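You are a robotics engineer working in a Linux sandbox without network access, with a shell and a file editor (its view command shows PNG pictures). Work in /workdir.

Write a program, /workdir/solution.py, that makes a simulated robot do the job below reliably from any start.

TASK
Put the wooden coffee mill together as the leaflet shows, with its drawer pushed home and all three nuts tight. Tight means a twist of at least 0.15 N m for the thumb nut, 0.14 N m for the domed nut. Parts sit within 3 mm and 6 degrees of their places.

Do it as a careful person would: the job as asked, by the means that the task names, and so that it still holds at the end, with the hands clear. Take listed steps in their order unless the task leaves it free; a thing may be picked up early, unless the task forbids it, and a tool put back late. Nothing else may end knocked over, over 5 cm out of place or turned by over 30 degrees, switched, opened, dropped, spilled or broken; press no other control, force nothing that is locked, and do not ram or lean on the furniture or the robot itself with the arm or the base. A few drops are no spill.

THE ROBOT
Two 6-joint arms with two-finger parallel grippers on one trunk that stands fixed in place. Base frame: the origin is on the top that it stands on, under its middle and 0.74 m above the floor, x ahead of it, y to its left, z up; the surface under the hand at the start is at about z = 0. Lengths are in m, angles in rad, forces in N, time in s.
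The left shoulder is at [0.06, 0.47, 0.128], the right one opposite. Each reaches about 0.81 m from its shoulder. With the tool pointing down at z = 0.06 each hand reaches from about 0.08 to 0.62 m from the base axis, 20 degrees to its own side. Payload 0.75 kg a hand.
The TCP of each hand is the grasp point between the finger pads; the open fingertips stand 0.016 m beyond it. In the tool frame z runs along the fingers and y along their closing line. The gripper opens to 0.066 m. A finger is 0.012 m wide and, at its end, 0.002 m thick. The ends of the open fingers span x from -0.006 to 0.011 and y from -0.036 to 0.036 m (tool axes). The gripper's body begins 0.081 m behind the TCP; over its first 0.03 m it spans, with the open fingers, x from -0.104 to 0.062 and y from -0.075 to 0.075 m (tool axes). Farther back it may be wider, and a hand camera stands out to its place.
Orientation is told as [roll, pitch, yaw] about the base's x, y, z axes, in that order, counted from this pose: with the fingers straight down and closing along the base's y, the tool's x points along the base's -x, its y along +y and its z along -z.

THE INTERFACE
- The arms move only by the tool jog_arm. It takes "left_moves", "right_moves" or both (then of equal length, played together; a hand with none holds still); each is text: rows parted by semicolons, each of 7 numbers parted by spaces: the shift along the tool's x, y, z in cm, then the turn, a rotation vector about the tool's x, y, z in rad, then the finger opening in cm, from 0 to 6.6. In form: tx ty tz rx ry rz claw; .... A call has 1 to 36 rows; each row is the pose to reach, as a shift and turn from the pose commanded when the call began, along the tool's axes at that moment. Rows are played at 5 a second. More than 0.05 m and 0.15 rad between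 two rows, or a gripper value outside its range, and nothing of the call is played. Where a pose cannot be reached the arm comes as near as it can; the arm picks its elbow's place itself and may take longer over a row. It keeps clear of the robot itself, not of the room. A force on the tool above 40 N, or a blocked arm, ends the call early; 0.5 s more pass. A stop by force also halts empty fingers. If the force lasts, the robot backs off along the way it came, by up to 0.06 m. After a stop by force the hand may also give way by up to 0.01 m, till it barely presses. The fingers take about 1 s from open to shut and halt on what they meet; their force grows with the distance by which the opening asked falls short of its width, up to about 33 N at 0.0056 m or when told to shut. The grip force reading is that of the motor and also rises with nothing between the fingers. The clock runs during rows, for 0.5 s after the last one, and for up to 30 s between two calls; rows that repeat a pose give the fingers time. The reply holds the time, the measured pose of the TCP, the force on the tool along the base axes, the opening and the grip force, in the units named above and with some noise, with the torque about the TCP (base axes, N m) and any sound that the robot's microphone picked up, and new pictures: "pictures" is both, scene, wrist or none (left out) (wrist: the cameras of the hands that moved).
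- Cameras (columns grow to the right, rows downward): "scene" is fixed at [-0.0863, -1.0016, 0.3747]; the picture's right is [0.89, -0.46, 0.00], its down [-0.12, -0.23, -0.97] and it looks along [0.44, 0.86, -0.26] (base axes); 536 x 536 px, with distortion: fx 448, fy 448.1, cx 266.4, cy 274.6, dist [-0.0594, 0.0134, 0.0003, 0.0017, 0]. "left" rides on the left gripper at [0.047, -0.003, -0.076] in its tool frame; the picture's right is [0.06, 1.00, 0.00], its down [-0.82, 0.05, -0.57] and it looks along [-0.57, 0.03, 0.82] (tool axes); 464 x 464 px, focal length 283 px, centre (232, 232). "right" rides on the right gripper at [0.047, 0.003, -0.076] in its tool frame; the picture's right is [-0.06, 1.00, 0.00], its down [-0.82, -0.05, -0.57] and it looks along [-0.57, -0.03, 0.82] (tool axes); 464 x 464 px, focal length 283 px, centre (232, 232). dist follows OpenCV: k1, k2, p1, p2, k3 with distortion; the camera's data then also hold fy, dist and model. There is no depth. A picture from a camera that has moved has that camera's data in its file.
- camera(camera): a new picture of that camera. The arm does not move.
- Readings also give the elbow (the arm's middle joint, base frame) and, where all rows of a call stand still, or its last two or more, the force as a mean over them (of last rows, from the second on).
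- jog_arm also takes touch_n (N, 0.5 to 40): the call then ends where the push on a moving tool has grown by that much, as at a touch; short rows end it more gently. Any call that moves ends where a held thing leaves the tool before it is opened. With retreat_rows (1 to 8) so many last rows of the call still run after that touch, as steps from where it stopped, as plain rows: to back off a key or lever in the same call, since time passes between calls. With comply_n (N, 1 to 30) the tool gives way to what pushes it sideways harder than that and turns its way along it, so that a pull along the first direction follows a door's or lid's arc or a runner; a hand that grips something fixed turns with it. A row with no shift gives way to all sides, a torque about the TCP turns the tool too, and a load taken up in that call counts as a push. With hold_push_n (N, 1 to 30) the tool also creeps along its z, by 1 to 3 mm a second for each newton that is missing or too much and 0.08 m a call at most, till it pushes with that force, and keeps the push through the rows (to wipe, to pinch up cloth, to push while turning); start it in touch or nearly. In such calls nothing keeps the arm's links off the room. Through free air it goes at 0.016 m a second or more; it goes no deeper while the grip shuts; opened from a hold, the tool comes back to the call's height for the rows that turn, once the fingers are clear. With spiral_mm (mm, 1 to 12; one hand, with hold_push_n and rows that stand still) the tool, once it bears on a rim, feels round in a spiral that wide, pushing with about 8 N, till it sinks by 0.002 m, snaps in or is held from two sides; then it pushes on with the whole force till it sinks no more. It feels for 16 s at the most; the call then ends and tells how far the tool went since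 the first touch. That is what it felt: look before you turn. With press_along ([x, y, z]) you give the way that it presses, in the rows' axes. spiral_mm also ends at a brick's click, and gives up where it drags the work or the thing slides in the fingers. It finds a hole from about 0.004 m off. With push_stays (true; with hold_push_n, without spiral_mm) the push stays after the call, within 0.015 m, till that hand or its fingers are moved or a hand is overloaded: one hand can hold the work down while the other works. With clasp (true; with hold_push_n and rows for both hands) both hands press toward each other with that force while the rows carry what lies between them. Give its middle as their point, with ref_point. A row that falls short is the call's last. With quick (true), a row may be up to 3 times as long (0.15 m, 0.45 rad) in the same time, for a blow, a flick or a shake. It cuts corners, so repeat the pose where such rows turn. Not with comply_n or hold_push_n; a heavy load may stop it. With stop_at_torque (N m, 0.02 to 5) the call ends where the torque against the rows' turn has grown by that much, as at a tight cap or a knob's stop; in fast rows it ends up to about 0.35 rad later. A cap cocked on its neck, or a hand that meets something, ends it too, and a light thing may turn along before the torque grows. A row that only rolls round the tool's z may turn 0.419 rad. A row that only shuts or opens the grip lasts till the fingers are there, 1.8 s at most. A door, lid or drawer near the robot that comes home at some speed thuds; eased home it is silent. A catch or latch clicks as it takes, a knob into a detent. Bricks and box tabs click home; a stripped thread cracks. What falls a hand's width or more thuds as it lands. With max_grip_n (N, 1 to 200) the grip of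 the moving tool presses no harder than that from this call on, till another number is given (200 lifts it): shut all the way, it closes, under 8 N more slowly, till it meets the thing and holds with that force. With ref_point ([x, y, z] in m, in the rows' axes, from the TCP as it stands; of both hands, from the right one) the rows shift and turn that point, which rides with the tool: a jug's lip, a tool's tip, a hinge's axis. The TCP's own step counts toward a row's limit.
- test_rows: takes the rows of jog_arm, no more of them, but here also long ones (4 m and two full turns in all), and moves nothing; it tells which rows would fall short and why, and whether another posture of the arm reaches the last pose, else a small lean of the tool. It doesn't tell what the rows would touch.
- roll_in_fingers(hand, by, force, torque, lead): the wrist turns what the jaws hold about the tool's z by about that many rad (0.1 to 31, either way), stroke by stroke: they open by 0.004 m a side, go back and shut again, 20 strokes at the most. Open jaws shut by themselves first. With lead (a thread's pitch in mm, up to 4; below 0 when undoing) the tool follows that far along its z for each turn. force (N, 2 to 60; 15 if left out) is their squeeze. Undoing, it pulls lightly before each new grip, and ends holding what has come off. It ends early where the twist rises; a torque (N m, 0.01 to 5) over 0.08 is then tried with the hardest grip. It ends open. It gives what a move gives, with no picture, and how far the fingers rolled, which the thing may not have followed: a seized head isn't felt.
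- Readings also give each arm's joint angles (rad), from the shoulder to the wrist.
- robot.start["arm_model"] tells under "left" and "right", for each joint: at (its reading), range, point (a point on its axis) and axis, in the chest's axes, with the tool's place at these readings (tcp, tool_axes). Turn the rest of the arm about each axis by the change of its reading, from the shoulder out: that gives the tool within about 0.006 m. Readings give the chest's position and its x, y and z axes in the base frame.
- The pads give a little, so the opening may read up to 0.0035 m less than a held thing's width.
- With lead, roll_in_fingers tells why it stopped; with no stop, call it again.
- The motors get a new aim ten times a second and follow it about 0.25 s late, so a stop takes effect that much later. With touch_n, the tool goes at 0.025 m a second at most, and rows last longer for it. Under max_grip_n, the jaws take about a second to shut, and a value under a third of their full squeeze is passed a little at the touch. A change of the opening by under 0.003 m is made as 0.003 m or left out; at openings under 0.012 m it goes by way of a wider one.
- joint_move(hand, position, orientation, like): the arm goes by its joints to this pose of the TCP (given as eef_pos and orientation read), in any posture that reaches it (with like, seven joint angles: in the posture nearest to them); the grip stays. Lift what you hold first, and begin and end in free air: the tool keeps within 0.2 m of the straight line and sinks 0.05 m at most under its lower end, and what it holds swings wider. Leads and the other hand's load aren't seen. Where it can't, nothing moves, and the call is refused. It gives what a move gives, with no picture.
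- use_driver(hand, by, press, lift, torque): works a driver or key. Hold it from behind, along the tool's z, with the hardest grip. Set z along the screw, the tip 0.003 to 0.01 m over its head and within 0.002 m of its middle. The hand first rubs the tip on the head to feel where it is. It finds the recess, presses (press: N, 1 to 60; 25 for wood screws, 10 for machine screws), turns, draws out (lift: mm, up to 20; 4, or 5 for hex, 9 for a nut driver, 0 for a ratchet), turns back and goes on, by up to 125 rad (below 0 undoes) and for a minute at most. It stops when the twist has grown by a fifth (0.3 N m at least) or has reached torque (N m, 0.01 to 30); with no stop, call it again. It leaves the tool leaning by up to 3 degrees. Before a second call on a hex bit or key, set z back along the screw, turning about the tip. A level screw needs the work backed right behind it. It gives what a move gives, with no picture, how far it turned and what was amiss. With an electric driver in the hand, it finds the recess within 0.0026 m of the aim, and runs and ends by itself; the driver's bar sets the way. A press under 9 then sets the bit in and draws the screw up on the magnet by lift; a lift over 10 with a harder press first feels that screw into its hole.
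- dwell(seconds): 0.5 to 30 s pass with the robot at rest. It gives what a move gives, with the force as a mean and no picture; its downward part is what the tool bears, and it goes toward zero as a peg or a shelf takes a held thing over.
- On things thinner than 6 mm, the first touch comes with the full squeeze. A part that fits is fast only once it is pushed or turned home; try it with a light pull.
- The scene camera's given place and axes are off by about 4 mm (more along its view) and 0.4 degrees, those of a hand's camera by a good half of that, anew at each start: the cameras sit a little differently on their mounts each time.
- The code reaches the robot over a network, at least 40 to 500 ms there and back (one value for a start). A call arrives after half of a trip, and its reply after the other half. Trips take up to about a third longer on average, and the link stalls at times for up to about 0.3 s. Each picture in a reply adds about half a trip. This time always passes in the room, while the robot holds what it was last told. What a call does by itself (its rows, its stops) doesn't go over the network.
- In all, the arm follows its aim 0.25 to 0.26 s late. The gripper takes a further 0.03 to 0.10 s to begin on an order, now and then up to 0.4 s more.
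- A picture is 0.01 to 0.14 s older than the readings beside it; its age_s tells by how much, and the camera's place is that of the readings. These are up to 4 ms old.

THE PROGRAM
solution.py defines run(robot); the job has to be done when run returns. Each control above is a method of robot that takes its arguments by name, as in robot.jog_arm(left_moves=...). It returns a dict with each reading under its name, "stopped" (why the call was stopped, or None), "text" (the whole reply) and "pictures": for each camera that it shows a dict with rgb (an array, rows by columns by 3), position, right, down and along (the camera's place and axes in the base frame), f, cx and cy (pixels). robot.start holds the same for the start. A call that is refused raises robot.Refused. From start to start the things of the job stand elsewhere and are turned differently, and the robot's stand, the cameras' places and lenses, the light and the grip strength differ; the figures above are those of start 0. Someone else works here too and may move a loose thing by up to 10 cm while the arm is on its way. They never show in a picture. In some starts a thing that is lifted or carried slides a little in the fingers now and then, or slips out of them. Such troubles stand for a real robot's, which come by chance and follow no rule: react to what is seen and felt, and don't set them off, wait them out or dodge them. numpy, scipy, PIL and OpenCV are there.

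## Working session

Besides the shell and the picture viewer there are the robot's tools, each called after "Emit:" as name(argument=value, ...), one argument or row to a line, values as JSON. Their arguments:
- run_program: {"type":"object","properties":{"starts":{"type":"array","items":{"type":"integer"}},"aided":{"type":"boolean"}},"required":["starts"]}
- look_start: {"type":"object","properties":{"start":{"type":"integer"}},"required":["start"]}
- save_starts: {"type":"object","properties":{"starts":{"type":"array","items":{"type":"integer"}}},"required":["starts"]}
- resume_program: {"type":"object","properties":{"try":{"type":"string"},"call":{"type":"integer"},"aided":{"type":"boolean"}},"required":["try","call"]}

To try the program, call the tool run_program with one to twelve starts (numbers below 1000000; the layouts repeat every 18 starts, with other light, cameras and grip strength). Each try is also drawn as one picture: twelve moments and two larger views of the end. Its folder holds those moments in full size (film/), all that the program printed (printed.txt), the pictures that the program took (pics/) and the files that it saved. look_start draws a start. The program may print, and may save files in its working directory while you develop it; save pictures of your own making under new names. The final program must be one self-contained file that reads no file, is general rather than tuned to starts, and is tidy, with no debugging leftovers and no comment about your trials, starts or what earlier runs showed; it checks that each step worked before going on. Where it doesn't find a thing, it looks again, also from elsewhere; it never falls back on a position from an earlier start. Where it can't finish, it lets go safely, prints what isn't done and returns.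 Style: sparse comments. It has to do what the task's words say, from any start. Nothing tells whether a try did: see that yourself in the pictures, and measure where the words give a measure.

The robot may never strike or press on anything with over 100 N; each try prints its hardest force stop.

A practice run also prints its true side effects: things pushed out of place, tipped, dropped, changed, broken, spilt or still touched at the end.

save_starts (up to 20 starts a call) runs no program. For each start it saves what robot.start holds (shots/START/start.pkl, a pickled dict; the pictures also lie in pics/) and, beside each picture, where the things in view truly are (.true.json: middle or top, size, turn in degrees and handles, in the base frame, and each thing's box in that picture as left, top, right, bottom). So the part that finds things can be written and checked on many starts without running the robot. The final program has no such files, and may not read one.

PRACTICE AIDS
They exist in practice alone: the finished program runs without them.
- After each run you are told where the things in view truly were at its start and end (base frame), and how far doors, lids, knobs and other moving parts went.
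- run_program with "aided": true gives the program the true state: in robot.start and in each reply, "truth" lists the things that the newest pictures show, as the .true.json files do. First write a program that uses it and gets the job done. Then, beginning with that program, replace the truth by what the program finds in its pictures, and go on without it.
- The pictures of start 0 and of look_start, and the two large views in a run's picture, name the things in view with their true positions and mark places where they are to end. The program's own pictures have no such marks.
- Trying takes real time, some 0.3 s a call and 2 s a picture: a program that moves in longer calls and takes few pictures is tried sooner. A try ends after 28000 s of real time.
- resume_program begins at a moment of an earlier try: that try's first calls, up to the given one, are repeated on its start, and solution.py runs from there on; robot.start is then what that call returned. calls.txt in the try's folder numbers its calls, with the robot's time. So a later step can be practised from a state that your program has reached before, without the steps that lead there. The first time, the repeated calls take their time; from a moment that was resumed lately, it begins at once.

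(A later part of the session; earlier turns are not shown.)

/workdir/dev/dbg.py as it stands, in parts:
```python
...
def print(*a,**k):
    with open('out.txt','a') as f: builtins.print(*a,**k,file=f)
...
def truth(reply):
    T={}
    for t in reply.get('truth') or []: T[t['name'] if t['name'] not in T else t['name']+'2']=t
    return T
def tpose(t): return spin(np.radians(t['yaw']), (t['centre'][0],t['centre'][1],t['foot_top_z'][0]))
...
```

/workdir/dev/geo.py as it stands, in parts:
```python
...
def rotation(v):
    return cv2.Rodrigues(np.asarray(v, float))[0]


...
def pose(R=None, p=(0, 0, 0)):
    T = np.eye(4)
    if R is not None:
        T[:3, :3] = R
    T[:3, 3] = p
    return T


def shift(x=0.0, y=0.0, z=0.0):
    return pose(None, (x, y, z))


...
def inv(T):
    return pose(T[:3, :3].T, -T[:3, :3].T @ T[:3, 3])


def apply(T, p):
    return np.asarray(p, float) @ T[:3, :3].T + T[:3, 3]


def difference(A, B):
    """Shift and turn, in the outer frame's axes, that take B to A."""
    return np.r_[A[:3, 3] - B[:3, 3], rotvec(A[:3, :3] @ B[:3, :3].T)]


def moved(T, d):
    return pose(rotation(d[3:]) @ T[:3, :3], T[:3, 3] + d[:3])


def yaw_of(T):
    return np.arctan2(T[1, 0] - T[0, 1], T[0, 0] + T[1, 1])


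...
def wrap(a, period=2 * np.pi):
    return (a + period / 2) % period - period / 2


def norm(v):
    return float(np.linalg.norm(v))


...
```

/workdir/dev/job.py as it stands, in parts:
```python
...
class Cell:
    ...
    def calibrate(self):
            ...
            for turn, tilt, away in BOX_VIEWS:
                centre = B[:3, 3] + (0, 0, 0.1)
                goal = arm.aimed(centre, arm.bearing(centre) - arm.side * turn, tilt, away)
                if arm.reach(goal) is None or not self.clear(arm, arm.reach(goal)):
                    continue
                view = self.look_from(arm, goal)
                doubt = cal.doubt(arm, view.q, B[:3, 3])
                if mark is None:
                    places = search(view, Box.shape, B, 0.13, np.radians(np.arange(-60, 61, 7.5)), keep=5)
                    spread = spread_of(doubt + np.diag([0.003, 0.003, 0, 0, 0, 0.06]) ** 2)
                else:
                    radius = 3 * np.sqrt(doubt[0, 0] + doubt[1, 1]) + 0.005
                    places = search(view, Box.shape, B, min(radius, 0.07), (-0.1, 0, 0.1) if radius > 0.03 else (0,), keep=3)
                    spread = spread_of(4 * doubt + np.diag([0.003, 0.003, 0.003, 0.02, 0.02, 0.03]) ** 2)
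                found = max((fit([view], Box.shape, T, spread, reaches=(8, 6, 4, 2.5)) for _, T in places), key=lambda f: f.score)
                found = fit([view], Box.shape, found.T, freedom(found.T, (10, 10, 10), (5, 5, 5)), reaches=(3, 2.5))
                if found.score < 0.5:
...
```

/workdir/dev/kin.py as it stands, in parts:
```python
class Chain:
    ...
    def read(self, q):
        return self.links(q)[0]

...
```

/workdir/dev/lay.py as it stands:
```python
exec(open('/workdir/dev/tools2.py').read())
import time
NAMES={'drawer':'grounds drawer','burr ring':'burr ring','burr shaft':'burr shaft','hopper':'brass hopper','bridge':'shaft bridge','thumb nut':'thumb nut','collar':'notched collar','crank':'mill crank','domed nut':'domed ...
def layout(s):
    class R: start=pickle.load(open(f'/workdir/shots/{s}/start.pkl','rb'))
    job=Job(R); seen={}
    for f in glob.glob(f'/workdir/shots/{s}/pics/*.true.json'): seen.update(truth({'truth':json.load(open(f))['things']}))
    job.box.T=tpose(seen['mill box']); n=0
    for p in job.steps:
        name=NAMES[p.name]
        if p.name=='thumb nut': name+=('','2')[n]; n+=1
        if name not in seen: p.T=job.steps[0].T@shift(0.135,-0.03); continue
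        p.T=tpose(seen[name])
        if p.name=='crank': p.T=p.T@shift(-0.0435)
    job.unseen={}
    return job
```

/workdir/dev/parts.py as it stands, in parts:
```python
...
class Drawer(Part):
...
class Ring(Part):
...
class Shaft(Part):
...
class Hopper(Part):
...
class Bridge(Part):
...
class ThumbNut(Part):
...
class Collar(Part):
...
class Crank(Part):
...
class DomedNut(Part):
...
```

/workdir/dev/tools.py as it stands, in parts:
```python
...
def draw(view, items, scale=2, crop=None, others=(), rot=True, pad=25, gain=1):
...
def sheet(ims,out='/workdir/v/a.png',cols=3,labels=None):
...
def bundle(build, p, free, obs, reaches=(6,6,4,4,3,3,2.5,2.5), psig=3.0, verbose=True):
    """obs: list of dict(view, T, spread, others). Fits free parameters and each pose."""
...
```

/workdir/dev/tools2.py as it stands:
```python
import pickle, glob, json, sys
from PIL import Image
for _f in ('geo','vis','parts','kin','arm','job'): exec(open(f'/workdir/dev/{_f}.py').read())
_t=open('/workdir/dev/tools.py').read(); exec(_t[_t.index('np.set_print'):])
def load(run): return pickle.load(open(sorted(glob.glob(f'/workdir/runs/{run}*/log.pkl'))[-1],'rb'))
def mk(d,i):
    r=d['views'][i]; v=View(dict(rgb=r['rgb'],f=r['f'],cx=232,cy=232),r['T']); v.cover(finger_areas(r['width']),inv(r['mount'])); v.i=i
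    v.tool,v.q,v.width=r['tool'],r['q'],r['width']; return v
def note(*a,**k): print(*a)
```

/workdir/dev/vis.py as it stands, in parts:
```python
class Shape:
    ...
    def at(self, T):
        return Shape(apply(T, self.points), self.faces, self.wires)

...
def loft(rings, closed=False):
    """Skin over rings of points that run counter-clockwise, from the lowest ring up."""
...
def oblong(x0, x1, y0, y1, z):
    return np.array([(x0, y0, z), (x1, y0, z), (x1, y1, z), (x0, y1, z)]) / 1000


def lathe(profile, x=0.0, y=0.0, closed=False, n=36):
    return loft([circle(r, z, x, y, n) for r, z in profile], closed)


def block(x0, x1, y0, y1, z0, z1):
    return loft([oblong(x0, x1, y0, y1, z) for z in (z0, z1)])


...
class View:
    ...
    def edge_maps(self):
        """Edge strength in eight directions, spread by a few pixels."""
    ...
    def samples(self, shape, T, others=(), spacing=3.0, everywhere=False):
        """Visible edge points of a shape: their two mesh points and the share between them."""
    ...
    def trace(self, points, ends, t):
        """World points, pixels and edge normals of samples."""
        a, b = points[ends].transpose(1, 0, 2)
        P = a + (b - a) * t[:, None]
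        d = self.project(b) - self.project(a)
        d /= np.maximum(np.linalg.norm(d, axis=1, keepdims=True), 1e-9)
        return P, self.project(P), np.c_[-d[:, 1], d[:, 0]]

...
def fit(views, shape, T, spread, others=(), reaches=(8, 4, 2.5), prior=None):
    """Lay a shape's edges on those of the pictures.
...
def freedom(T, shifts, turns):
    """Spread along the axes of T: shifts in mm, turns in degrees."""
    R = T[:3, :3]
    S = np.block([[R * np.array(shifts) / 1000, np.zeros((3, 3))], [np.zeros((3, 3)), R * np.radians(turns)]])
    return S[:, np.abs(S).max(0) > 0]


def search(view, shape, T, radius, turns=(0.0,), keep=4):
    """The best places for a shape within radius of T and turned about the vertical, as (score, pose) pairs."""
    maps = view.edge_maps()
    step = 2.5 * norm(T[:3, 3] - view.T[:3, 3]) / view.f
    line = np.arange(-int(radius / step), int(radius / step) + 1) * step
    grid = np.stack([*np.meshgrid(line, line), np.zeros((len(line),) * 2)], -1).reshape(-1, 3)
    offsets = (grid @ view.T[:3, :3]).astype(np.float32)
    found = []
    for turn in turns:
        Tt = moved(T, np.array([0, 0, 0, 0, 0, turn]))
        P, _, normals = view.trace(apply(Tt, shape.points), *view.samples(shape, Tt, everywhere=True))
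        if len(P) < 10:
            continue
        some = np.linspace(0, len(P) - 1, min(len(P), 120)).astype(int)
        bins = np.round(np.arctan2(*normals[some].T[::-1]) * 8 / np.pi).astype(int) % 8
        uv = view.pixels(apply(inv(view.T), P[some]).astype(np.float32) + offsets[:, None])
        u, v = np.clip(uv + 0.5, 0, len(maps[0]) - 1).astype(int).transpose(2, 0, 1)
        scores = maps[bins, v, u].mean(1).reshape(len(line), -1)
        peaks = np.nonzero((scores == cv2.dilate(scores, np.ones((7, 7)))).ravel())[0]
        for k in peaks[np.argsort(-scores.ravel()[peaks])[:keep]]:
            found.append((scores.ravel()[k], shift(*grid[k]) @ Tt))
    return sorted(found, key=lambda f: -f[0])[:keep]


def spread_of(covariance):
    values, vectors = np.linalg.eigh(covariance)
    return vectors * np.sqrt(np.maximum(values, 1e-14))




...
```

Emit:
run_program(
  starts=[18,20,21,24,26,27,28,35],
  aided=true,
)

```text
start 18: the program ran to its end; ended at 101 s after 59 calls; force stops 0; side effects: none; picture: runs/025_start18/film.png
truly, at the start (base frame, m): mill box middle [0.219, -0.058, 0.077], turned -106.0 degrees; grounds drawer middle [0.283, 0.267, 0.031], turned -92.0 degrees; burr ring middle [0.399, 0.277, 0.027], turned -92.0 degrees; burr shaft middle [0.38, 0.178, 0.075], turned -92.0 degrees; shaft bridge middle [0.415, -0.33, 0.026], turned -90.0 degrees; notched collar middle [0.295, -0.42, 0.015], turned -90.0 degrees; mill crank middle [0.337, -0.324, 0.04], turned -90.0 degrees; domed nut middle [0.235, -0.37, 0.02], turned -90.0 degrees; thumb nut middle [0.245, -0.25, 0.016], turned -90.0 degrees; thumb nut middle [0.245, -0.31, 0.016], turned -90.0 degrees; mill fittings board middle [0.325, -0.33,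 0.011], turned -90.0 degrees; mill parts board middle [0.321, 0.201, 0.012], turned -92.0 degrees; box mill leaflet middle [0.622, -0.386, 0.133], turned -91.0 degrees
truly, at the end (base frame, m): mill box middle [0.219, -0.058, 0.077], turned -106.0 degrees; grounds drawer middle [0.283, 0.267, 0.031], turned -92.0 degrees; burr ring middle [0.399, 0.277, 0.027], turned -92.0 degrees; burr shaft middle [0.38, 0.178, 0.075], turned -92.0 degrees; brass hopper middle [0.248, 0.133, 0.027], turned -92.0 degrees; shaft bridge middle [0.415, -0.33, 0.026], turned -90.0 degrees; notched collar middle [0.295, -0.42, 0.015], turned -90.0 degrees; mill crank middle [0.337, -0.324, 0.04], turned -90.0 degrees; domed nut middle [0.235, -0.37, 0.02], turned -90.0 degrees; thumb nut middle [0.245, -0.25, 0.016], turned -90.0 degrees; thumb nut middle [0.245, -0.31, 0.016], turned -90.0 degrees; mill fittings board middle [0.325, -0.33, 0.011], turned -90.0 degrees; mill parts board middle [0.321, 0.201, 0.012], turned -92.0 degrees; box mill leaflet middle [0.622, -0.386, 0.133], turned -91.0 degrees

start 20: the program ran to its end; ended at 101 s after 57 calls; force stops 0; side effects: none; picture: runs/025_start20/film.png
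truly, at the start (base frame, m): mill box middle [0.267, 0.027, 0.077], turned -93.0 degrees; grounds drawer middle [0.275, 0.358, 0.031], turned -97.0 degrees; burr ring middle [0.392, 0.359, 0.027], turned -97.0 degrees; burr shaft middle [0.365, 0.261, 0.075], turned -97.0 degrees; brass hopper middle [0.23, 0.228, 0.027], turned -97.0 degrees; shaft bridge middle [0.417, -0.299, 0.026], turned -87.0 degrees; notched collar middle [0.302, -0.395, 0.015], turned -87.0 degrees; mill crank middle [0.339, -0.296, 0.04], turned -87.0 degrees; domed nut middle [0.239, -0.348, 0.02], turned -87.0 degrees; thumb nut middle [0.243, -0.228, 0.016], turned -87.0 degrees; thumb nut middle [0.246, -0.288, 0.016], turned -87.0 degrees; mill fittings board middle [0.327, -0.304, 0.011], turned -87.0 degrees; box mill leaflet middle [0.617, -0.387, 0.133], turned -88.0 degrees; mill parts board middle [0.308, 0.288, 0.012], turned -97.0 degrees
truly, at the end (base frame, m): mill box middle [0.267, 0.027, 0.077], turned -93.0 degrees; grounds drawer middle [0.275, 0.358, 0.031], turned -97.0 degrees; burr ring middle [0.392, 0.359, 0.027], turned -97.0 degrees; burr shaft middle [0.365, 0.261, 0.075], turned -97.0 degrees; brass hopper middle [0.23, 0.228, 0.027], turned -97.0 degrees; shaft bridge middle [0.417, -0.299, 0.026], turned -87.0 degrees; notched collar middle [0.302, -0.395, 0.015], turned -87.0 degrees; mill crank middle [0.339, -0.296, 0.04], turned -87.0 degrees; domed nut middle [0.239, -0.348, 0.02], turned -87.0 degrees; thumb nut middle [0.243, -0.228, 0.016], turned -87.0 degrees; thumb nut middle [0.246, -0.288, 0.016], turned -87.0 degrees; mill parts board middle [0.308, 0.288, 0.012], turned -97.0 degrees; mill fittings board middle [0.327, -0.304, 0.011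], turned -87.0 degrees; box mill leaflet middle [0.617, -0.387, 0.133], turned -88.0 degrees

start 21: the program ran to its end; ended at 103 s after 59 calls; force stops 0; side effects: none; picture: runs/025_start21/film.png
truly, at the start (base frame, m): mill box middle [0.233, -0.046, 0.077], turned -118.0 degrees; grounds drawer middle [0.274, 0.339, 0.031], turned -88.0 degrees; burr ring middle [0.389, 0.358, 0.027], turned -88.0 degrees; burr shaft middle [0.378, 0.258, 0.075], turned -88.0 degrees; brass hopper middle [0.25, 0.203, 0.027], turned -88.0 degrees; shaft bridge middle [0.415, -0.28, 0.026], turned -90.0 degrees; notched collar middle [0.295, -0.37, 0.015], turned -90.0 degrees; mill crank middle [0.337, -0.274, 0.04], turned -90.0 degrees; domed nut middle [0.235, -0.32, 0.02], turned -90.0 degrees; thumb nut middle [0.245, -0.2, 0.016], turned -90.0 degrees; thumb nut middle [0.245, -0.26, 0.016], turned -90.0 degrees; mill fittings board middle [0.325, -0.28, 0.011], turned -90.0 degrees; box mill leaflet middle [0.601, -0.395, 0.133], turned -90.0 degrees; mill parts board middle [0.317, 0.275, 0.012], turned -88.0 degrees
truly, at the end (base frame, m): mill box middle [0.233, -0.046, 0.077], turned -118.0 degrees; grounds drawer middle [0.274, 0.339, 0.031], turned -88.0 degrees; burr ring middle [0.389, 0.358, 0.027], turned -88.0 degrees; burr shaft middle [0.378, 0.258, 0.075], turned -88.0 degrees; brass hopper middle [0.25, 0.203, 0.027], turned -88.0 degrees; shaft bridge middle [0.415, -0.28, 0.026], turned -90.0 degrees; notched collar middle [0.295, -0.37, 0.015], turned -90.0 degrees; mill crank middle [0.337, -0.274, 0.04], turned -90.0 degrees; domed nut middle [0.235, -0.32, 0.02], turned -90.0 degrees; thumb nut middle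 [0.245, -0.2, 0.016], turned -90.0 degrees; thumb nut middle [0.245, -0.26, 0.016], turned -90.0 degrees; mill fittings board middle [0.325, -0.28, 0.011], turned -90.0 degrees; mill parts board middle [0.317, 0.275, 0.012], turned -88.0 degrees; box mill leaflet middle [0.601, -0.395, 0.133], turned -90.0 degrees

start 24: the program ran to its end; ended at 110 s after 59 calls; force stops 0; side effects: none; picture: runs/025_start24/film.png
truly, at the start (base frame, m): mill box middle [0.256, -0.089, 0.077], turned -55.0 degrees; grounds drawer middle [0.276, 0.276, 0.031], turned -92.0 degrees; burr ring middle [0.393, 0.288, 0.027], turned -92.0 degrees; burr shaft middle [0.375, 0.188, 0.075], turned -92.0 degrees; brass hopper middle [0.243, 0.142, 0.027], turned -92.0 degrees; shaft bridge middle [0.416, -0.319, 0.026], turned -86.0 degrees; notched collar middle [0.303, -0.417, 0.015], turned -86.0 degrees; mill crank middle [0.338, -0.318, 0.04], turned -86.0 degrees; domed nut middle [0.239, -0.371, 0.02], turned -86.0 degrees; thumb nut middle [0.241, -0.25, 0.016], turned -86.0 degrees; thumb nut middle [0.245, -0.31, 0.016], turned -86.0 degrees; mill fittings board middle [0.327, -0.325, 0.011], turned -86.0 degrees; mill parts board middle [0.315, 0.21, 0.012], turned -92.0 degrees; box mill leaflet middle [0.626, -0.394, 0.133], turned -85.0 degrees
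truly, at the end (base frame, m): mill box middle [0.256, -0.089, 0.077], turned -55.0 degrees; grounds drawer middle [0.276, 0.276, 0.031], turned -92.0 degrees; burr ring middle [0.393, 0.288, 0.027], turned -92.0 degrees; burr shaft middle [0.375, 0.188, 0.075], turned -92.0 degrees; brass hopper middle [0.243, 0.142, 0.027], turned -92.0 degrees; shaft bridge middle [0.416, -0.319, 0.026], turned -86.0 degrees; notched collar middle [0.303, -0.417, 0.015], turned -86.0 degrees; mill crank middle [0.338, -0.318, 0.04], turned -86.0 degrees; domed nut middle [0.239, -0.371, 0.02], turned -86.0 degrees; thumb nut middle [0.241, -0.25, 0.016], turned -86.0 degrees; thumb nut middle [0.245, -0.31, 0.016], turned -86.0 degrees; mill fittings board middle [0.327, -0.325, 0.011], turned -86.0 degrees; mill parts board middle [0.315, 0.21, 0.012], turned -92.0 degrees; box mill leaflet middle [0.626, -0.394, 0.133], turned -85.0 degrees

start 26: the program ran to its end; ended at 96 s after 57 calls; force stops 0; side effects: none; picture: runs/025_start26/film.png
truly, at the start (base frame, m): mill box middle [0.268, -0.11, 0.077], turned -74.0 degrees; grounds drawer middle [0.29, 0.278, 0.031], turned -109.0 degrees; burr ring middle [0.405, 0.255, 0.027], turned -109.0 degrees; burr shaft middle [0.358, 0.165, 0.075], turned -109.0 degrees; brass hopper middle [0.219, 0.16, 0.027], turned -109.0 degrees; shaft bridge middle [0.415, -0.368, 0.026], turned -93.0 degrees; notched collar middle [0.291, -0.453, 0.015], turned -93.0 degrees; mill crank middle [0.338, -0.358, 0.04], turned -93.0 degrees; domed nut middle [0.234, -0.4, 0.02], turned -93.0 degrees; thumb nut middle [0.249, -0.281, 0.016], turned -93.0 degrees; thumb nut middle [0.246, -0.341, 0.016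], turned -93.0 degrees; box mill leaflet middle [0.582, -0.412, 0.133], turned -92.0 degrees; mill fittings board middle [0.325, -0.364, 0.011], turned -93.0 degrees; mill parts board middle [0.308, 0.204, 0.012], turned -109.0 degrees
truly, at the end (base frame, m): mill box middle [0.268, -0.11, 0.077], turned -74.0 degrees; grounds drawer middle [0.29, 0.278, 0.031], turned -109.0 degrees; burr ring middle [0.405, 0.255, 0.027], turned -109.0 degrees; burr shaft middle [0.358, 0.165, 0.075], turned -109.0 degrees; brass hopper middle [0.219, 0.16, 0.027], turned -109.0 degrees; shaft bridge middle [0.415, -0.368, 0.026], turned -93.0 degrees; notched collar middle [0.291, -0.453, 0.015], turned -93.0 degrees; mill crank middle [0.338, -0.358, 0.04], turned -93.0 degrees; domed nut middle [0.234, -0.4, 0.02], turned -93.0 degrees; thumb nut middle [0.249, -0.281, 0.016], turned -93.0 degrees; thumb nut middle [0.246, -0.341, 0.016], turned -93.0 degrees; mill fittings board middle [0.325, -0.364, 0.011], turned -93.0 degrees; mill parts board middle [0.308, 0.204, 0.012], turned -109.0 degrees; box mill leaflet middle [0.582, -0.412, 0.133], turned -92.0 degrees

start 27: the program ran to its end; ended at 100 s after 57 calls; force stops 0; side effects: none; picture: runs/025_start27/film.png
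truly, at the start (base frame, m): mill box middle [0.226, -0.077, 0.077], turned -65.0 degrees; grounds drawer middle [0.28, 0.3, 0.031], turned -94.0 degrees; burr ring middle [0.397, 0.307, 0.027], turned -94.0 degrees; burr shaft middle [0.375, 0.208, 0.075], turned -94.0 degrees; brass hopper middle [0.241, 0.168, 0.027], turned -94.0 degrees; shaft bridge middle [0.417, -0.332, 0.026], turned -82.0 degrees; notched collar middle [0.311, -0.438, 0.015], turned -82.0 degrees; mill crank middle [0.339, -0.337, 0.04], turned -82.0 degrees; domed nut middle [0.244, -0.397, 0.02], turned -82.0 degrees; thumb nut middle [0.237, -0.277, 0.016], turned -82.0 degrees; thumb nut middle [0.246, -0.336, 0.016], turned -82.0 degrees; mill fittings board middle [0.328, -0.345, 0.011], turned -82.0 degrees; box mill leaflet middle [0.62, -0.388, 0.133], turned -87.0 degrees; mill parts board middle [0.316, 0.232, 0.012], turned -94.0 degrees
truly, at the end (base frame, m): mill box middle [0.226, -0.077, 0.077], turned -65.0 degrees; grounds drawer middle [0.28, 0.3, 0.031], turned -94.0 degrees; burr ring middle [0.397, 0.307, 0.027], turned -94.0 degrees; burr shaft middle [0.375, 0.208, 0.075], turned -94.0 degrees; brass hopper middle [0.241, 0.168, 0.027], turned -94.0 degrees; shaft bridge middle [0.417, -0.332, 0.026], turned -82.0 degrees; notched collar middle [0.311, -0.438, 0.015], turned -82.0 degrees; mill crank middle [0.339, -0.337, 0.04], turned -82.0 degrees; domed nut middle [0.244, -0.397, 0.02], turned -82.0 degrees; thumb nut middle [0.237, -0.277, 0.016], turned -82.0 degrees; thumb nut middle [0.246, -0.336, 0.016], turned -82.0 degrees; mill fittings board middle [0.328, -0.345, 0.011], turned -82.0 degrees; mill parts board middle [0.316, 0.232, 0.012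], turned -94.0 degrees; box mill leaflet middle [0.62, -0.388, 0.133], turned -87.0 degrees

start 28: the program ran to its end; ended at 109 s after 57 calls; force stops 0; side effects: none; picture: runs/025_start28/film.png
truly, at the start (base frame, m): mill box middle [0.265, -0.102, 0.077], turned -121.0 degrees; grounds drawer middle [0.282, 0.316, 0.031], turned -107.0 degrees; burr ring middle [0.397, 0.297, 0.027], turned -107.0 degrees; burr shaft middle [0.354, 0.205, 0.075], turned -107.0 degrees; brass hopper middle [0.215, 0.195, 0.027], turned -107.0 degrees; shaft bridge middle [0.418, -0.357, 0.026], turned -91.0 degrees; notched collar middle [0.296, -0.445, 0.015], turned -91.0 degrees; mill crank middle [0.34, -0.349, 0.04], turned -91.0 degrees; domed nut middle [0.237, -0.394, 0.02], turned -91.0 degrees; thumb nut middle [0.249, -0.274, 0.016], turned -91.0 degrees; thumb nut middle [0.248, -0.334, 0.016], turned -91.0 degrees; mill fittings board middle [0.328, -0.355, 0.011], turned -91.0 degrees; box mill leaflet middle [0.614, -0.397, 0.133], turned -86.0 degrees; mill parts board middle [0.303, 0.242, 0.012], turned -107.0 degrees
truly, at the end (base frame, m): mill box middle [0.265, -0.102, 0.077], turned -121.0 degrees; grounds drawer middle [0.282, 0.316, 0.031], turned -107.0 degrees; burr ring middle [0.397, 0.297, 0.027], turned -107.0 degrees; burr shaft middle [0.354, 0.205, 0.075], turned -107.0 degrees; brass hopper middle [0.215, 0.195, 0.027], turned -107.0 degrees; shaft bridge middle [0.418, -0.357, 0.026], turned -91.0 degrees; notched collar middle [0.296, -0.445, 0.015], turned -91.0 degrees; mill crank middle [0.34, -0.349, 0.04], turned -91.0 degrees; domed nut middle [0.237, -0.394, 0.02], turned -91.0 degrees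; thumb nut middle [0.249, -0.274, 0.016], turned -91.0 degrees; thumb nut middle [0.248, -0.334, 0.016], turned -91.0 degrees; mill fittings board middle [0.328, -0.355, 0.011], turned -91.0 degrees; mill parts board middle [0.303, 0.242, 0.012], turned -107.0 degrees; box mill leaflet middle [0.614, -0.397, 0.133], turned -86.0 degrees

start 35: the program ran to its end; ended at 109 s after 59 calls; force stops 0; side effects: none; picture: runs/025_start35/film.png
truly, at the start (base frame, m): mill box middle [0.231, -0.08, 0.077], turned -91.0 degrees; grounds drawer middle [0.273, 0.285, 0.031], turned -105.0 degrees; burr ring middle [0.388, 0.27, 0.027], turned -105.0 degrees; burr shaft middle [0.348, 0.177, 0.075], turned -105.0 degrees; brass hopper middle [0.21, 0.162, 0.027], turned -105.0 degrees; shaft bridge middle [0.417, -0.329, 0.026], turned -80.0 degrees; notched collar middle [0.314, -0.437, 0.015], turned -80.0 degrees; mill crank middle [0.339, -0.335, 0.04], turned -80.0 degrees; domed nut middle [0.246, -0.398, 0.02], turned -80.0 degrees; thumb nut middle [0.236, -0.278, 0.016], turned -80.0 degrees; thumb nut middle [0.246, -0.337, 0.016], turned -80.0 degrees; mill fittings board middle [0.328, -0.344, 0.011], turned -80.0 degrees; mill parts board middle [0.295, 0.212, 0.012], turned -105.0 degrees; box mill leaflet middle [0.617, -0.416, 0.133], turned -91.0 degrees
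truly, at the end (base frame, m): mill box middle [0.231, -0.08, 0.077], turned -91.0 degrees; grounds drawer middle [0.273, 0.285, 0.031], turned -105.0 degrees; burr ring middle [0.388, 0.27, 0.027], turned -105.0 degrees; burr shaft middle [0.348, 0.177, 0.075], turned -105.0 degrees; brass hopper middle [0.21, 0.162, 0.027], turned -105.0 degrees; shaft bridge middle [0.417, -0.329, 0.026], turned -80.0 degrees; notched collar middle [0.314, -0.437, 0.015], turned -80.0 degrees; mill crank middle [0.339, -0.335, 0.04], turned -80.0 degrees; domed nut middle [0.246, -0.398, 0.02], turned -80.0 degrees; thumb nut middle [0.236, -0.278, 0.016], turned -80.0 degrees; thumb nut middle [0.246, -0.337, 0.016], turned -80.0 degrees; mill fittings board middle [0.328, -0.344, 0.011], turned -80.0 degrees; mill parts board middle [0.295, 0.212, 0.012], turned -105.0 degrees; box mill leaflet middle [0.617, -0.416, 0.133], turned -91.0 degrees
```

```bash
cd /workdir; export OMP_NUM_THREADS=1; for d in runs/025*; do echo $d $(grep -c "cal right" $d/out.txt) $(grep -c "cal left" $d/out.txt) $(grep " cal " $d/out.txt | awk '{print $NF}' | sort -n | tail -2 | tr '\n' ' ') $(grep fingers $d/out.txt | awk '{print $4}' | tr '\n' ' '); done
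python3 - <<'E'
p='dev/vis.py'; s=open(p).read()
a=s.index("def search(view"); b=s.index("def spread_of")
s=s[:a]+'''def search(views, shape, T, radius, turns=(0.0,), keep=4, detail=120):
    """The best places for a shape within radius of T and turned about the vertical, as (score, pose) pairs."""
    step = 2.5 * min(norm(T[:3, 3] - view.T[:3, 3]) / view.f for view in views)
    line = np.arange(-int(radius / step), int(radius / step) + 1) * step
    grid = np.stack([*np.meshgrid(line, line), np.zeros((len(line),) * 2)], -1).reshape(-1, 3)
    found = []
    for turn in turns:
        Tt = moved(T, np.array([0, 0, 0, 0, 0, turn]))
        scores = np.zeros((len(line),) * 2, np.float32)
        for view in views:
            P, _, normals = view.trace(apply(Tt, shape.points), *view.samples(shape, Tt, everywhere=True))
            if len(P) < 10:
                continue
            maps = view.edge_maps()
            some = np.linspace(0, len(P) - 1, min(len(P), detail)).astype(int)
            bins = np.round(np.arctan2(*normals[some].T[::-1]) * 8 / np.pi).astype(int) % 8
            points, offsets = apply(inv(view.T), P[some]).astype(np.float32), (grid @ view.T[:3, :3]).astype(np.float32)
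            scale = np.float32(view.f) / np.maximum(points[:, 2] + offsets[:, 2:], np.float32(1e-3))
            u, v = (np.clip((points[:, k] + offsets[:, k:k + 1]) * scale + float(view.centre[k] + 0.5), 0, len(maps[0]) - 1).astype(int)
                    for k in (0, 1))
            seen = maps[bins, v, u].mean(1).reshape(len(line), -1)
            scores += seen if len(views) == 1 else 0.5 * (seen + cv2.dilate(seen, np.ones((3, 3))))
        peaks = np.nonzero((scores == cv2.dilate(scores, np.ones((7, 7)))).ravel())[0]
        for k in peaks[np.argsort(-scores.ravel()[peaks])[:keep]]:
            found.append((scores.ravel()[k] / len(views), shift(*grid[k]) @ Tt))
    return sorted(found, key=lambda f: -f[0])[:keep]


'''+s[b:].replace("\n\n\n\n\n","\n\n\n")
open(p,'w').write(s)
p='dev/job.py'; s=open(p).read()
s=s.replace("search(view,","search([view],")
open(p,'w').write(s)
E
cat > dev/t10.py <<'E'
exec(open('/workdir/dev/lay.py').read())
BOARDS = {'left': (0.32, 0.24), 'right': (0.32, -0.33)}
def judge(views,part,T):
    fits=[fit([v],part.shape,T,freedom(T,(3,3,1),(0,0,4 if part.period else 0)),(),(5,3,2.5)) for v in views]
    w=np.array([f.count for f in fits],float); w=w/max(w.max(),1); w=np.where(w>0.4,w,0)
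    sc=np.array([f.score for f in fits])
    if not w.sum(): return 0,T,sc
    d=np.array([difference(f.T,T) for f in fits]); ww=w*sc**4+1e-9
    return (w@sc+0.3*0.5)/(w.sum()+0.5),moved(T,ww@d/ww.sum()),np.where(w>0,sc,0)
for run in sorted(glob.glob('/workdir/runs/025*'))[int(sys.argv[1])::2]:
    d=pickle.load(open(run+'/log.pkl','rb')); seen=truth(d['start'])
    for v in d['views']: seen.update({k:t for k,t in truth(v).items() if 'thumb' not in k})
    print(run[-7:])
    for hand in ('left','right'):
        views=[mk(d,i) for i,v in enumerate(d['views']) if v['tag']=='survey' and v['n']==hand]
        for part in [Drawer(),Ring(),Shaft(),Hopper(),Bridge(),ThumbNut(0),Collar(),Crank(),DomedNut()]:
            if part.hand!=hand: continue
            t0=time.time(); turns=np.arange(0,part.period or 1e-3,np.radians(7.5 if part.period>2 else 30))
            pl=search(views,part.shape,shift(*BOARDS[hand],part.rest),0.18,turns,keep=5,detail=60); t1=time.time()
            tr=[tpose(t)@shift(-0.0435*(part.name=='crank')) for n,t in seen.items() if n.startswith(NAMES[part.name])]
            out=[]
            for s0,T in pl:
                sc,T,scs=judge(views,part,T); e=min((T[:3,3]-X[:3,3] for X in tr),key=norm)*1000
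                out.append((sc,'%.2f/%.2f%s'%(s0,sc,'*' if norm(e)<12 else ''),e,np.degrees(wrap(yaw_of(T)-yaw_of(tr[0]),part.period)) if part.period else 0))
            b=max(out,key=lambda o:o[0])
            print('  %-6s %dv'%(part.name[-6:],len(views)),' '.join(o[1] for o in out),b[2].round().astype(int),'%.0f'%b[3],'%.0f+%.0fs'%(t1-t0,time.time()-t1))
E
(python3 dev/t10.py 0 > /tmp/a.txt &  python3 dev/t10.py 1 > /tmp/b.txt; wait); cat /tmp/a.txt | head -30
```

```text
runs/025_start18 10 4 1.2 101.2 0.94 0.90 0.93 0.93
runs/025_start20 8 5 1.3 101.0 0.95 0.93 0.95 0.94
runs/025_start21 10 4 1.8 103.0 0.95 0.94 0.93 0.92
runs/025_start24 10 4 1.1 110.3 0.95 0.91 0.95 0.95
runs/025_start26 10 3 1.3 96.0 0.95 0.90 0.58 0.44
runs/025_start27 10 3 1.2 99.8 0.95 0.93 0.90 0.92
runs/025_start28 10 3 0.9 108.7 0.95 0.90 0.43 0.48
runs/025_start35 10 4 1.7 108.8 0.95 0.94 0.90 0.90
start18
  drawer 4v 0.48/0.56* 0.46/0.47* 0.46/0.48 0.43/0.41 0.39/0.33* [ 6  0 -2] -1 13+1s
  r ring 4v 0.54/0.71* 0.32/0.27 0.29/0.30 0.29/0.25 0.29/0.19 [5 0 0] 0 0+0s
   shaft 4v 0.62/0.69* 0.60/0.62* 0.59/0.64* 0.29/0.31 0.27/0.28 [ 5 -1  0] 2 1+0s
  hopper 4v 0.48/0.68* 0.34/0.27 0.33/0.28 0.33/0.27 0.32/0.26 [ 4  0 -1] 0 0+1s
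  bridge 4v 0.61/0.76* 0.47/0.53* 0.46/0.62* 0.39/0.33* 0.38/0.36 [ 2 -2  0] -0 8+0s
  mb nut 4v 0.69/0.62 0.59/0.66* 0.57/0.60 0.57/0.63* 0.48/0.36 [2 0 0] 0 0+0s
  collar 4v 0.52/0.70* 0.51/0.67* 0.51/0.67* 0.38/0.33 0.36/0.31 [ 1 -1  0] -0 1+0s
  crank  4v 0.66/0.70* 0.50/0.62* 0.48/0.43* 0.45/0.45 0.44/0.39 [2 0 0] -0 12+0s
  ed nut 4v 0.70/0.67* 0.59/0.59 0.56/0.46 0.55/0.56 0.49/0.44 [1 0 0] 0 0+0s
start21
  drawer 4v 0.49/0.54* 0.44/0.45 0.44/0.43* 0.39/0.39 0.37/0.34* [ 1 -2 -3] -0 12+1s
  r ring 4v 0.44/0.66* 0.34/0.30 0.33/0.28 0.33/0.29 0.31/0.25 [ 1 -3 -1] 0 0+0s
   shaft 4v 0.58/0.71* 0.56/0.65* 0.56/0.66* 0.32/0.28 0.31/0.27 [ 0 -4 -1] -2 1+0s
  hopper 4v 0.58/0.73* 0.30/0.25 0.30/0.23 0.28/0.24 0.27/0.25 [-1 -3 -1] 0 0+0s
  bridge 4v 0.62/0.72* 0.50/0.44* 0.47/0.61* 0.40/0.47 0.39/0.34* [-4 -4  0] -0 8+0s
  mb nut 4v 0.74/0.60 0.62/0.65* 0.60/0.65* 0.52/0.47 0.51/0.42 [-5 -2  0] 0 0+0s
  collar 4v 0.57/0.67* 0.55/0.63* 0.54/0.64* 0.37/0.34 0.36/0.33 [-6 -4  0] -0 1+0s
  crank  4v 0.63/0.64* 0.51/0.46* 0.49/0.43 0.45/0.41 0.43/0.32 [-4 -3  0] -0 12+0s
  ed nut 4v 0.75/0.62* 0.61/0.59 0.60/0.59 0.52/0.39 0.52/0.42 [-6 -2  0] 0 0+0s
start26
  drawer 4v 0.52/0.56* 0.51/0.58* 0.49/0.54 0.47/0.54 0.39/0.37 [4 1 1] 1 12+1s
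  r ring 4v 0.56/0.77* 0.34/0.29 0.32/0.24 0.31/0.27 0.30/0.25 [4 2 1] 0 0+0s
   shaft 4v 0.56/0.63* 0.56/0.70* 0.56/0.67* 0.30/0.24 0.29/0.24 [ 6 -1  0] -9 1+0s
  hopper 4v 0.54/0.72* 0.36/0.30 0.35/0.29 0.32/0.26 0.29/0.23 [ 3 -2  1] 0 0+0s
  bridge 4v 0.55/0.79* 0.48/0.79* 0.41/0.48* 0.41/0.49 0.40/0.48 [6 5 0] 1 7+0s
  mb nut 4v 0.78/0.70* 0.74/0.65 0.69/0.62 0.53/0.45 0.52/0.66* [5 4 0] 0 0+0s
  collar 4v 0.54/0.70* 0.53/0.65* 0.51/0.65* 0.40/0.34 0.40/0.34 [ 7  4 -1] 1 1+0s
  crank  4v 0.59/0.72* 0.53/0.72* 0.44/0.42 0.44/0.40* 0.41/0.40 [5 4 0] 1 13+0s
  ed nut 4v 0.77/0.64 0.75/0.68* 0.67/0.50 0.55/0.41 0.52/0.59 [5 4 0] 0 0+0s
```

```bash
cd /workdir; export OMP_NUM_THREADS=1; grep -h "drawer\|nut" /tmp/a.txt /tmp/b.txt | tail -15 | cut -c1-80;  cat > dev/t11.py <<'E'
exec(open('/workdir/dev/lay.py').read())
def build(p):
    return (loft([oblong(-p['w'], p['w'], -37, p['l'], 0), oblong(-p['w'], p['w'], -37, p['l'], p['h']), oblong(-p['wi'], p['wi'], -p['fi'], p['li'], p['h']),
                   oblong(-p['wi'], p['wi'], -p['fi'], p['li'], p['fl'])]) + block(-p['fw'], p['fw'], -p['f1'], -p['f0'], 0, p['fh'])
             + lathe([(p['k0'], 0), (p['k0'], p['ka']), (p['k1'], p['ka']), (p['k1'], p['kb'])], n=20).at(pose(rotation((np.pi / 2, 0, 0)), (0, -0.043, p['kz']/1000))))
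obs=[]
for run in sorted(glob.glob('/workdir/runs/025*'))[:6]:
    d=pickle.load(open(run+'/log.pkl','rb'))
    for i,r in enumerate(d['views']):
        if r['tag']!='survey' or r['n']!='left' or 'grounds drawer' not in truth(r): continue
        v=mk(d,i); T=search([v],Drawer.shape,tpose(truth(r)['grounds drawer']),0.012,keep=1)[0][1]
        f=fit([v],Drawer.shape,T,freedom(T,(3,3,1.5),(0.3,0.3,2)),(),(5,3,2.5))
        if f.count>200: obs.append(dict(view=v,T=f.T,spread=freedom(f.T,(2,2,1.5),(0.3,0.3,1)),s=f.score))
print(np.round([o['s'] for o in obs],2))
p=bundle(build,dict(w=36,l=63,h=35.6,wi=32.7,fi=34,li=59.7,fl=3.5,fw=43,f1=43,f0=37,fh=42,k0=4.7,ka=11.5,k1=9,kb=20,kz=22),'w h wi fi li fl fw f0 fh k0 ka k1 kb kz'.split(),obs,reaches=(3,3,2.5,2.5),psig=1)
sheet([draw(o['view'],[(build(p),o['T'])],3,'auto',pad=8) for o in obs[::3][:6]],cols=3)
E
python3 dev/t11.py
```

```text
  drawer 4v 0.50/0.53* 0.45/0.43 0.44/0.44* 0.42/0.38 0.39/0.35* [ 7  1 -1] 0 13
  mb nut 4v 0.76/0.66* 0.72/0.63 0.67/0.55 0.52/0.65* 0.52/0.41 [4 0 0] 0 0+0s
  ed nut 4v 0.75/0.61 0.74/0.64* 0.67/0.46 0.55/0.42 0.51/0.58 [3 1 0] 0 0+0s
  drawer 4v 0.50/0.58* 0.45/0.50 0.42/0.41* 0.39/0.35 0.38/0.34 [ 7  3 -1] 0 13+
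  mb nut 4v 0.72/0.63 0.61/0.66* 0.57/0.68* 0.55/0.54 0.49/0.41 [8 2 0] 0 0+0s
  ed nut 4v 0.76/0.68* 0.60/0.60 0.56/0.61 0.54/0.48 0.53/0.43 [9 2 0] 0 0+0s
  drawer 4v 0.55/0.63* 0.53/0.57 0.49/0.59* 0.46/0.41 0.44/0.43* [ 5  1 -1] 1 12
  mb nut 4v 0.67/0.68* 0.65/0.66 0.63/0.61 0.57/0.68* 0.50/0.47 [7 0 0] 0 0+0s
  ed nut 4v 0.68/0.70* 0.67/0.62 0.63/0.51 0.57/0.61 0.53/0.43 [7 1 0] 0 0+0s
  drawer 4v 0.47/0.56* 0.46/0.54* 0.44/0.51 0.44/0.50 0.37/0.31 [ 4  2 -2] -0 12
  mb nut 4v 0.76/0.67* 0.70/0.60 0.66/0.54 0.59/0.69* 0.53/0.46 [2 2 0] 0 0+0s
  ed nut 4v 0.75/0.60 0.72/0.62* 0.63/0.45 0.58/0.61 0.54/0.41 [2 1 0] 0 0+0s
  drawer 4v 0.55/0.55* 0.49/0.50 0.45/0.40* 0.43/0.35 0.42/0.38* [ 4 -3 -1] -0 1
  mb nut 4v 0.76/0.71* 0.72/0.65 0.66/0.52 0.61/0.69* 0.52/0.44 [-1 -4  0] 0 0+0
  ed nut 4v 0.77/0.65* 0.75/0.65 0.64/0.44 0.60/0.61 0.54/0.40 [-2 -5  0] 0 0+0s
[0.56 0.63 0.58 0.62 0.69 0.62 0.61 0.64 0.59 0.63 0.66 0.7  0.71 0.7  0.65 0.59 0.6  0.59 0.68 0.62 0.61]
w=36.01(0.03), h=35.87(0.22), wi=32.76(0.03), fi=33.70(0.04), li=60.30(0.07), fl=1.48(0.26), fw=42.98(0.09), f0=37.44(0.04), fh=42.47(0.34), k0=4.96(0.08), ka=10.98(0.06), k1=8.80(0.07), kb=21.56(0.08), kz=22.05(0.29) | scores [0.46 0.69 0.45 0.53 0.71 0.66 0.58 0.63 0.57 0.59 0.69 0.75 0.71 0.65 0.66 0.64 0.63 0.6  0.69 0.59 0.57]
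```

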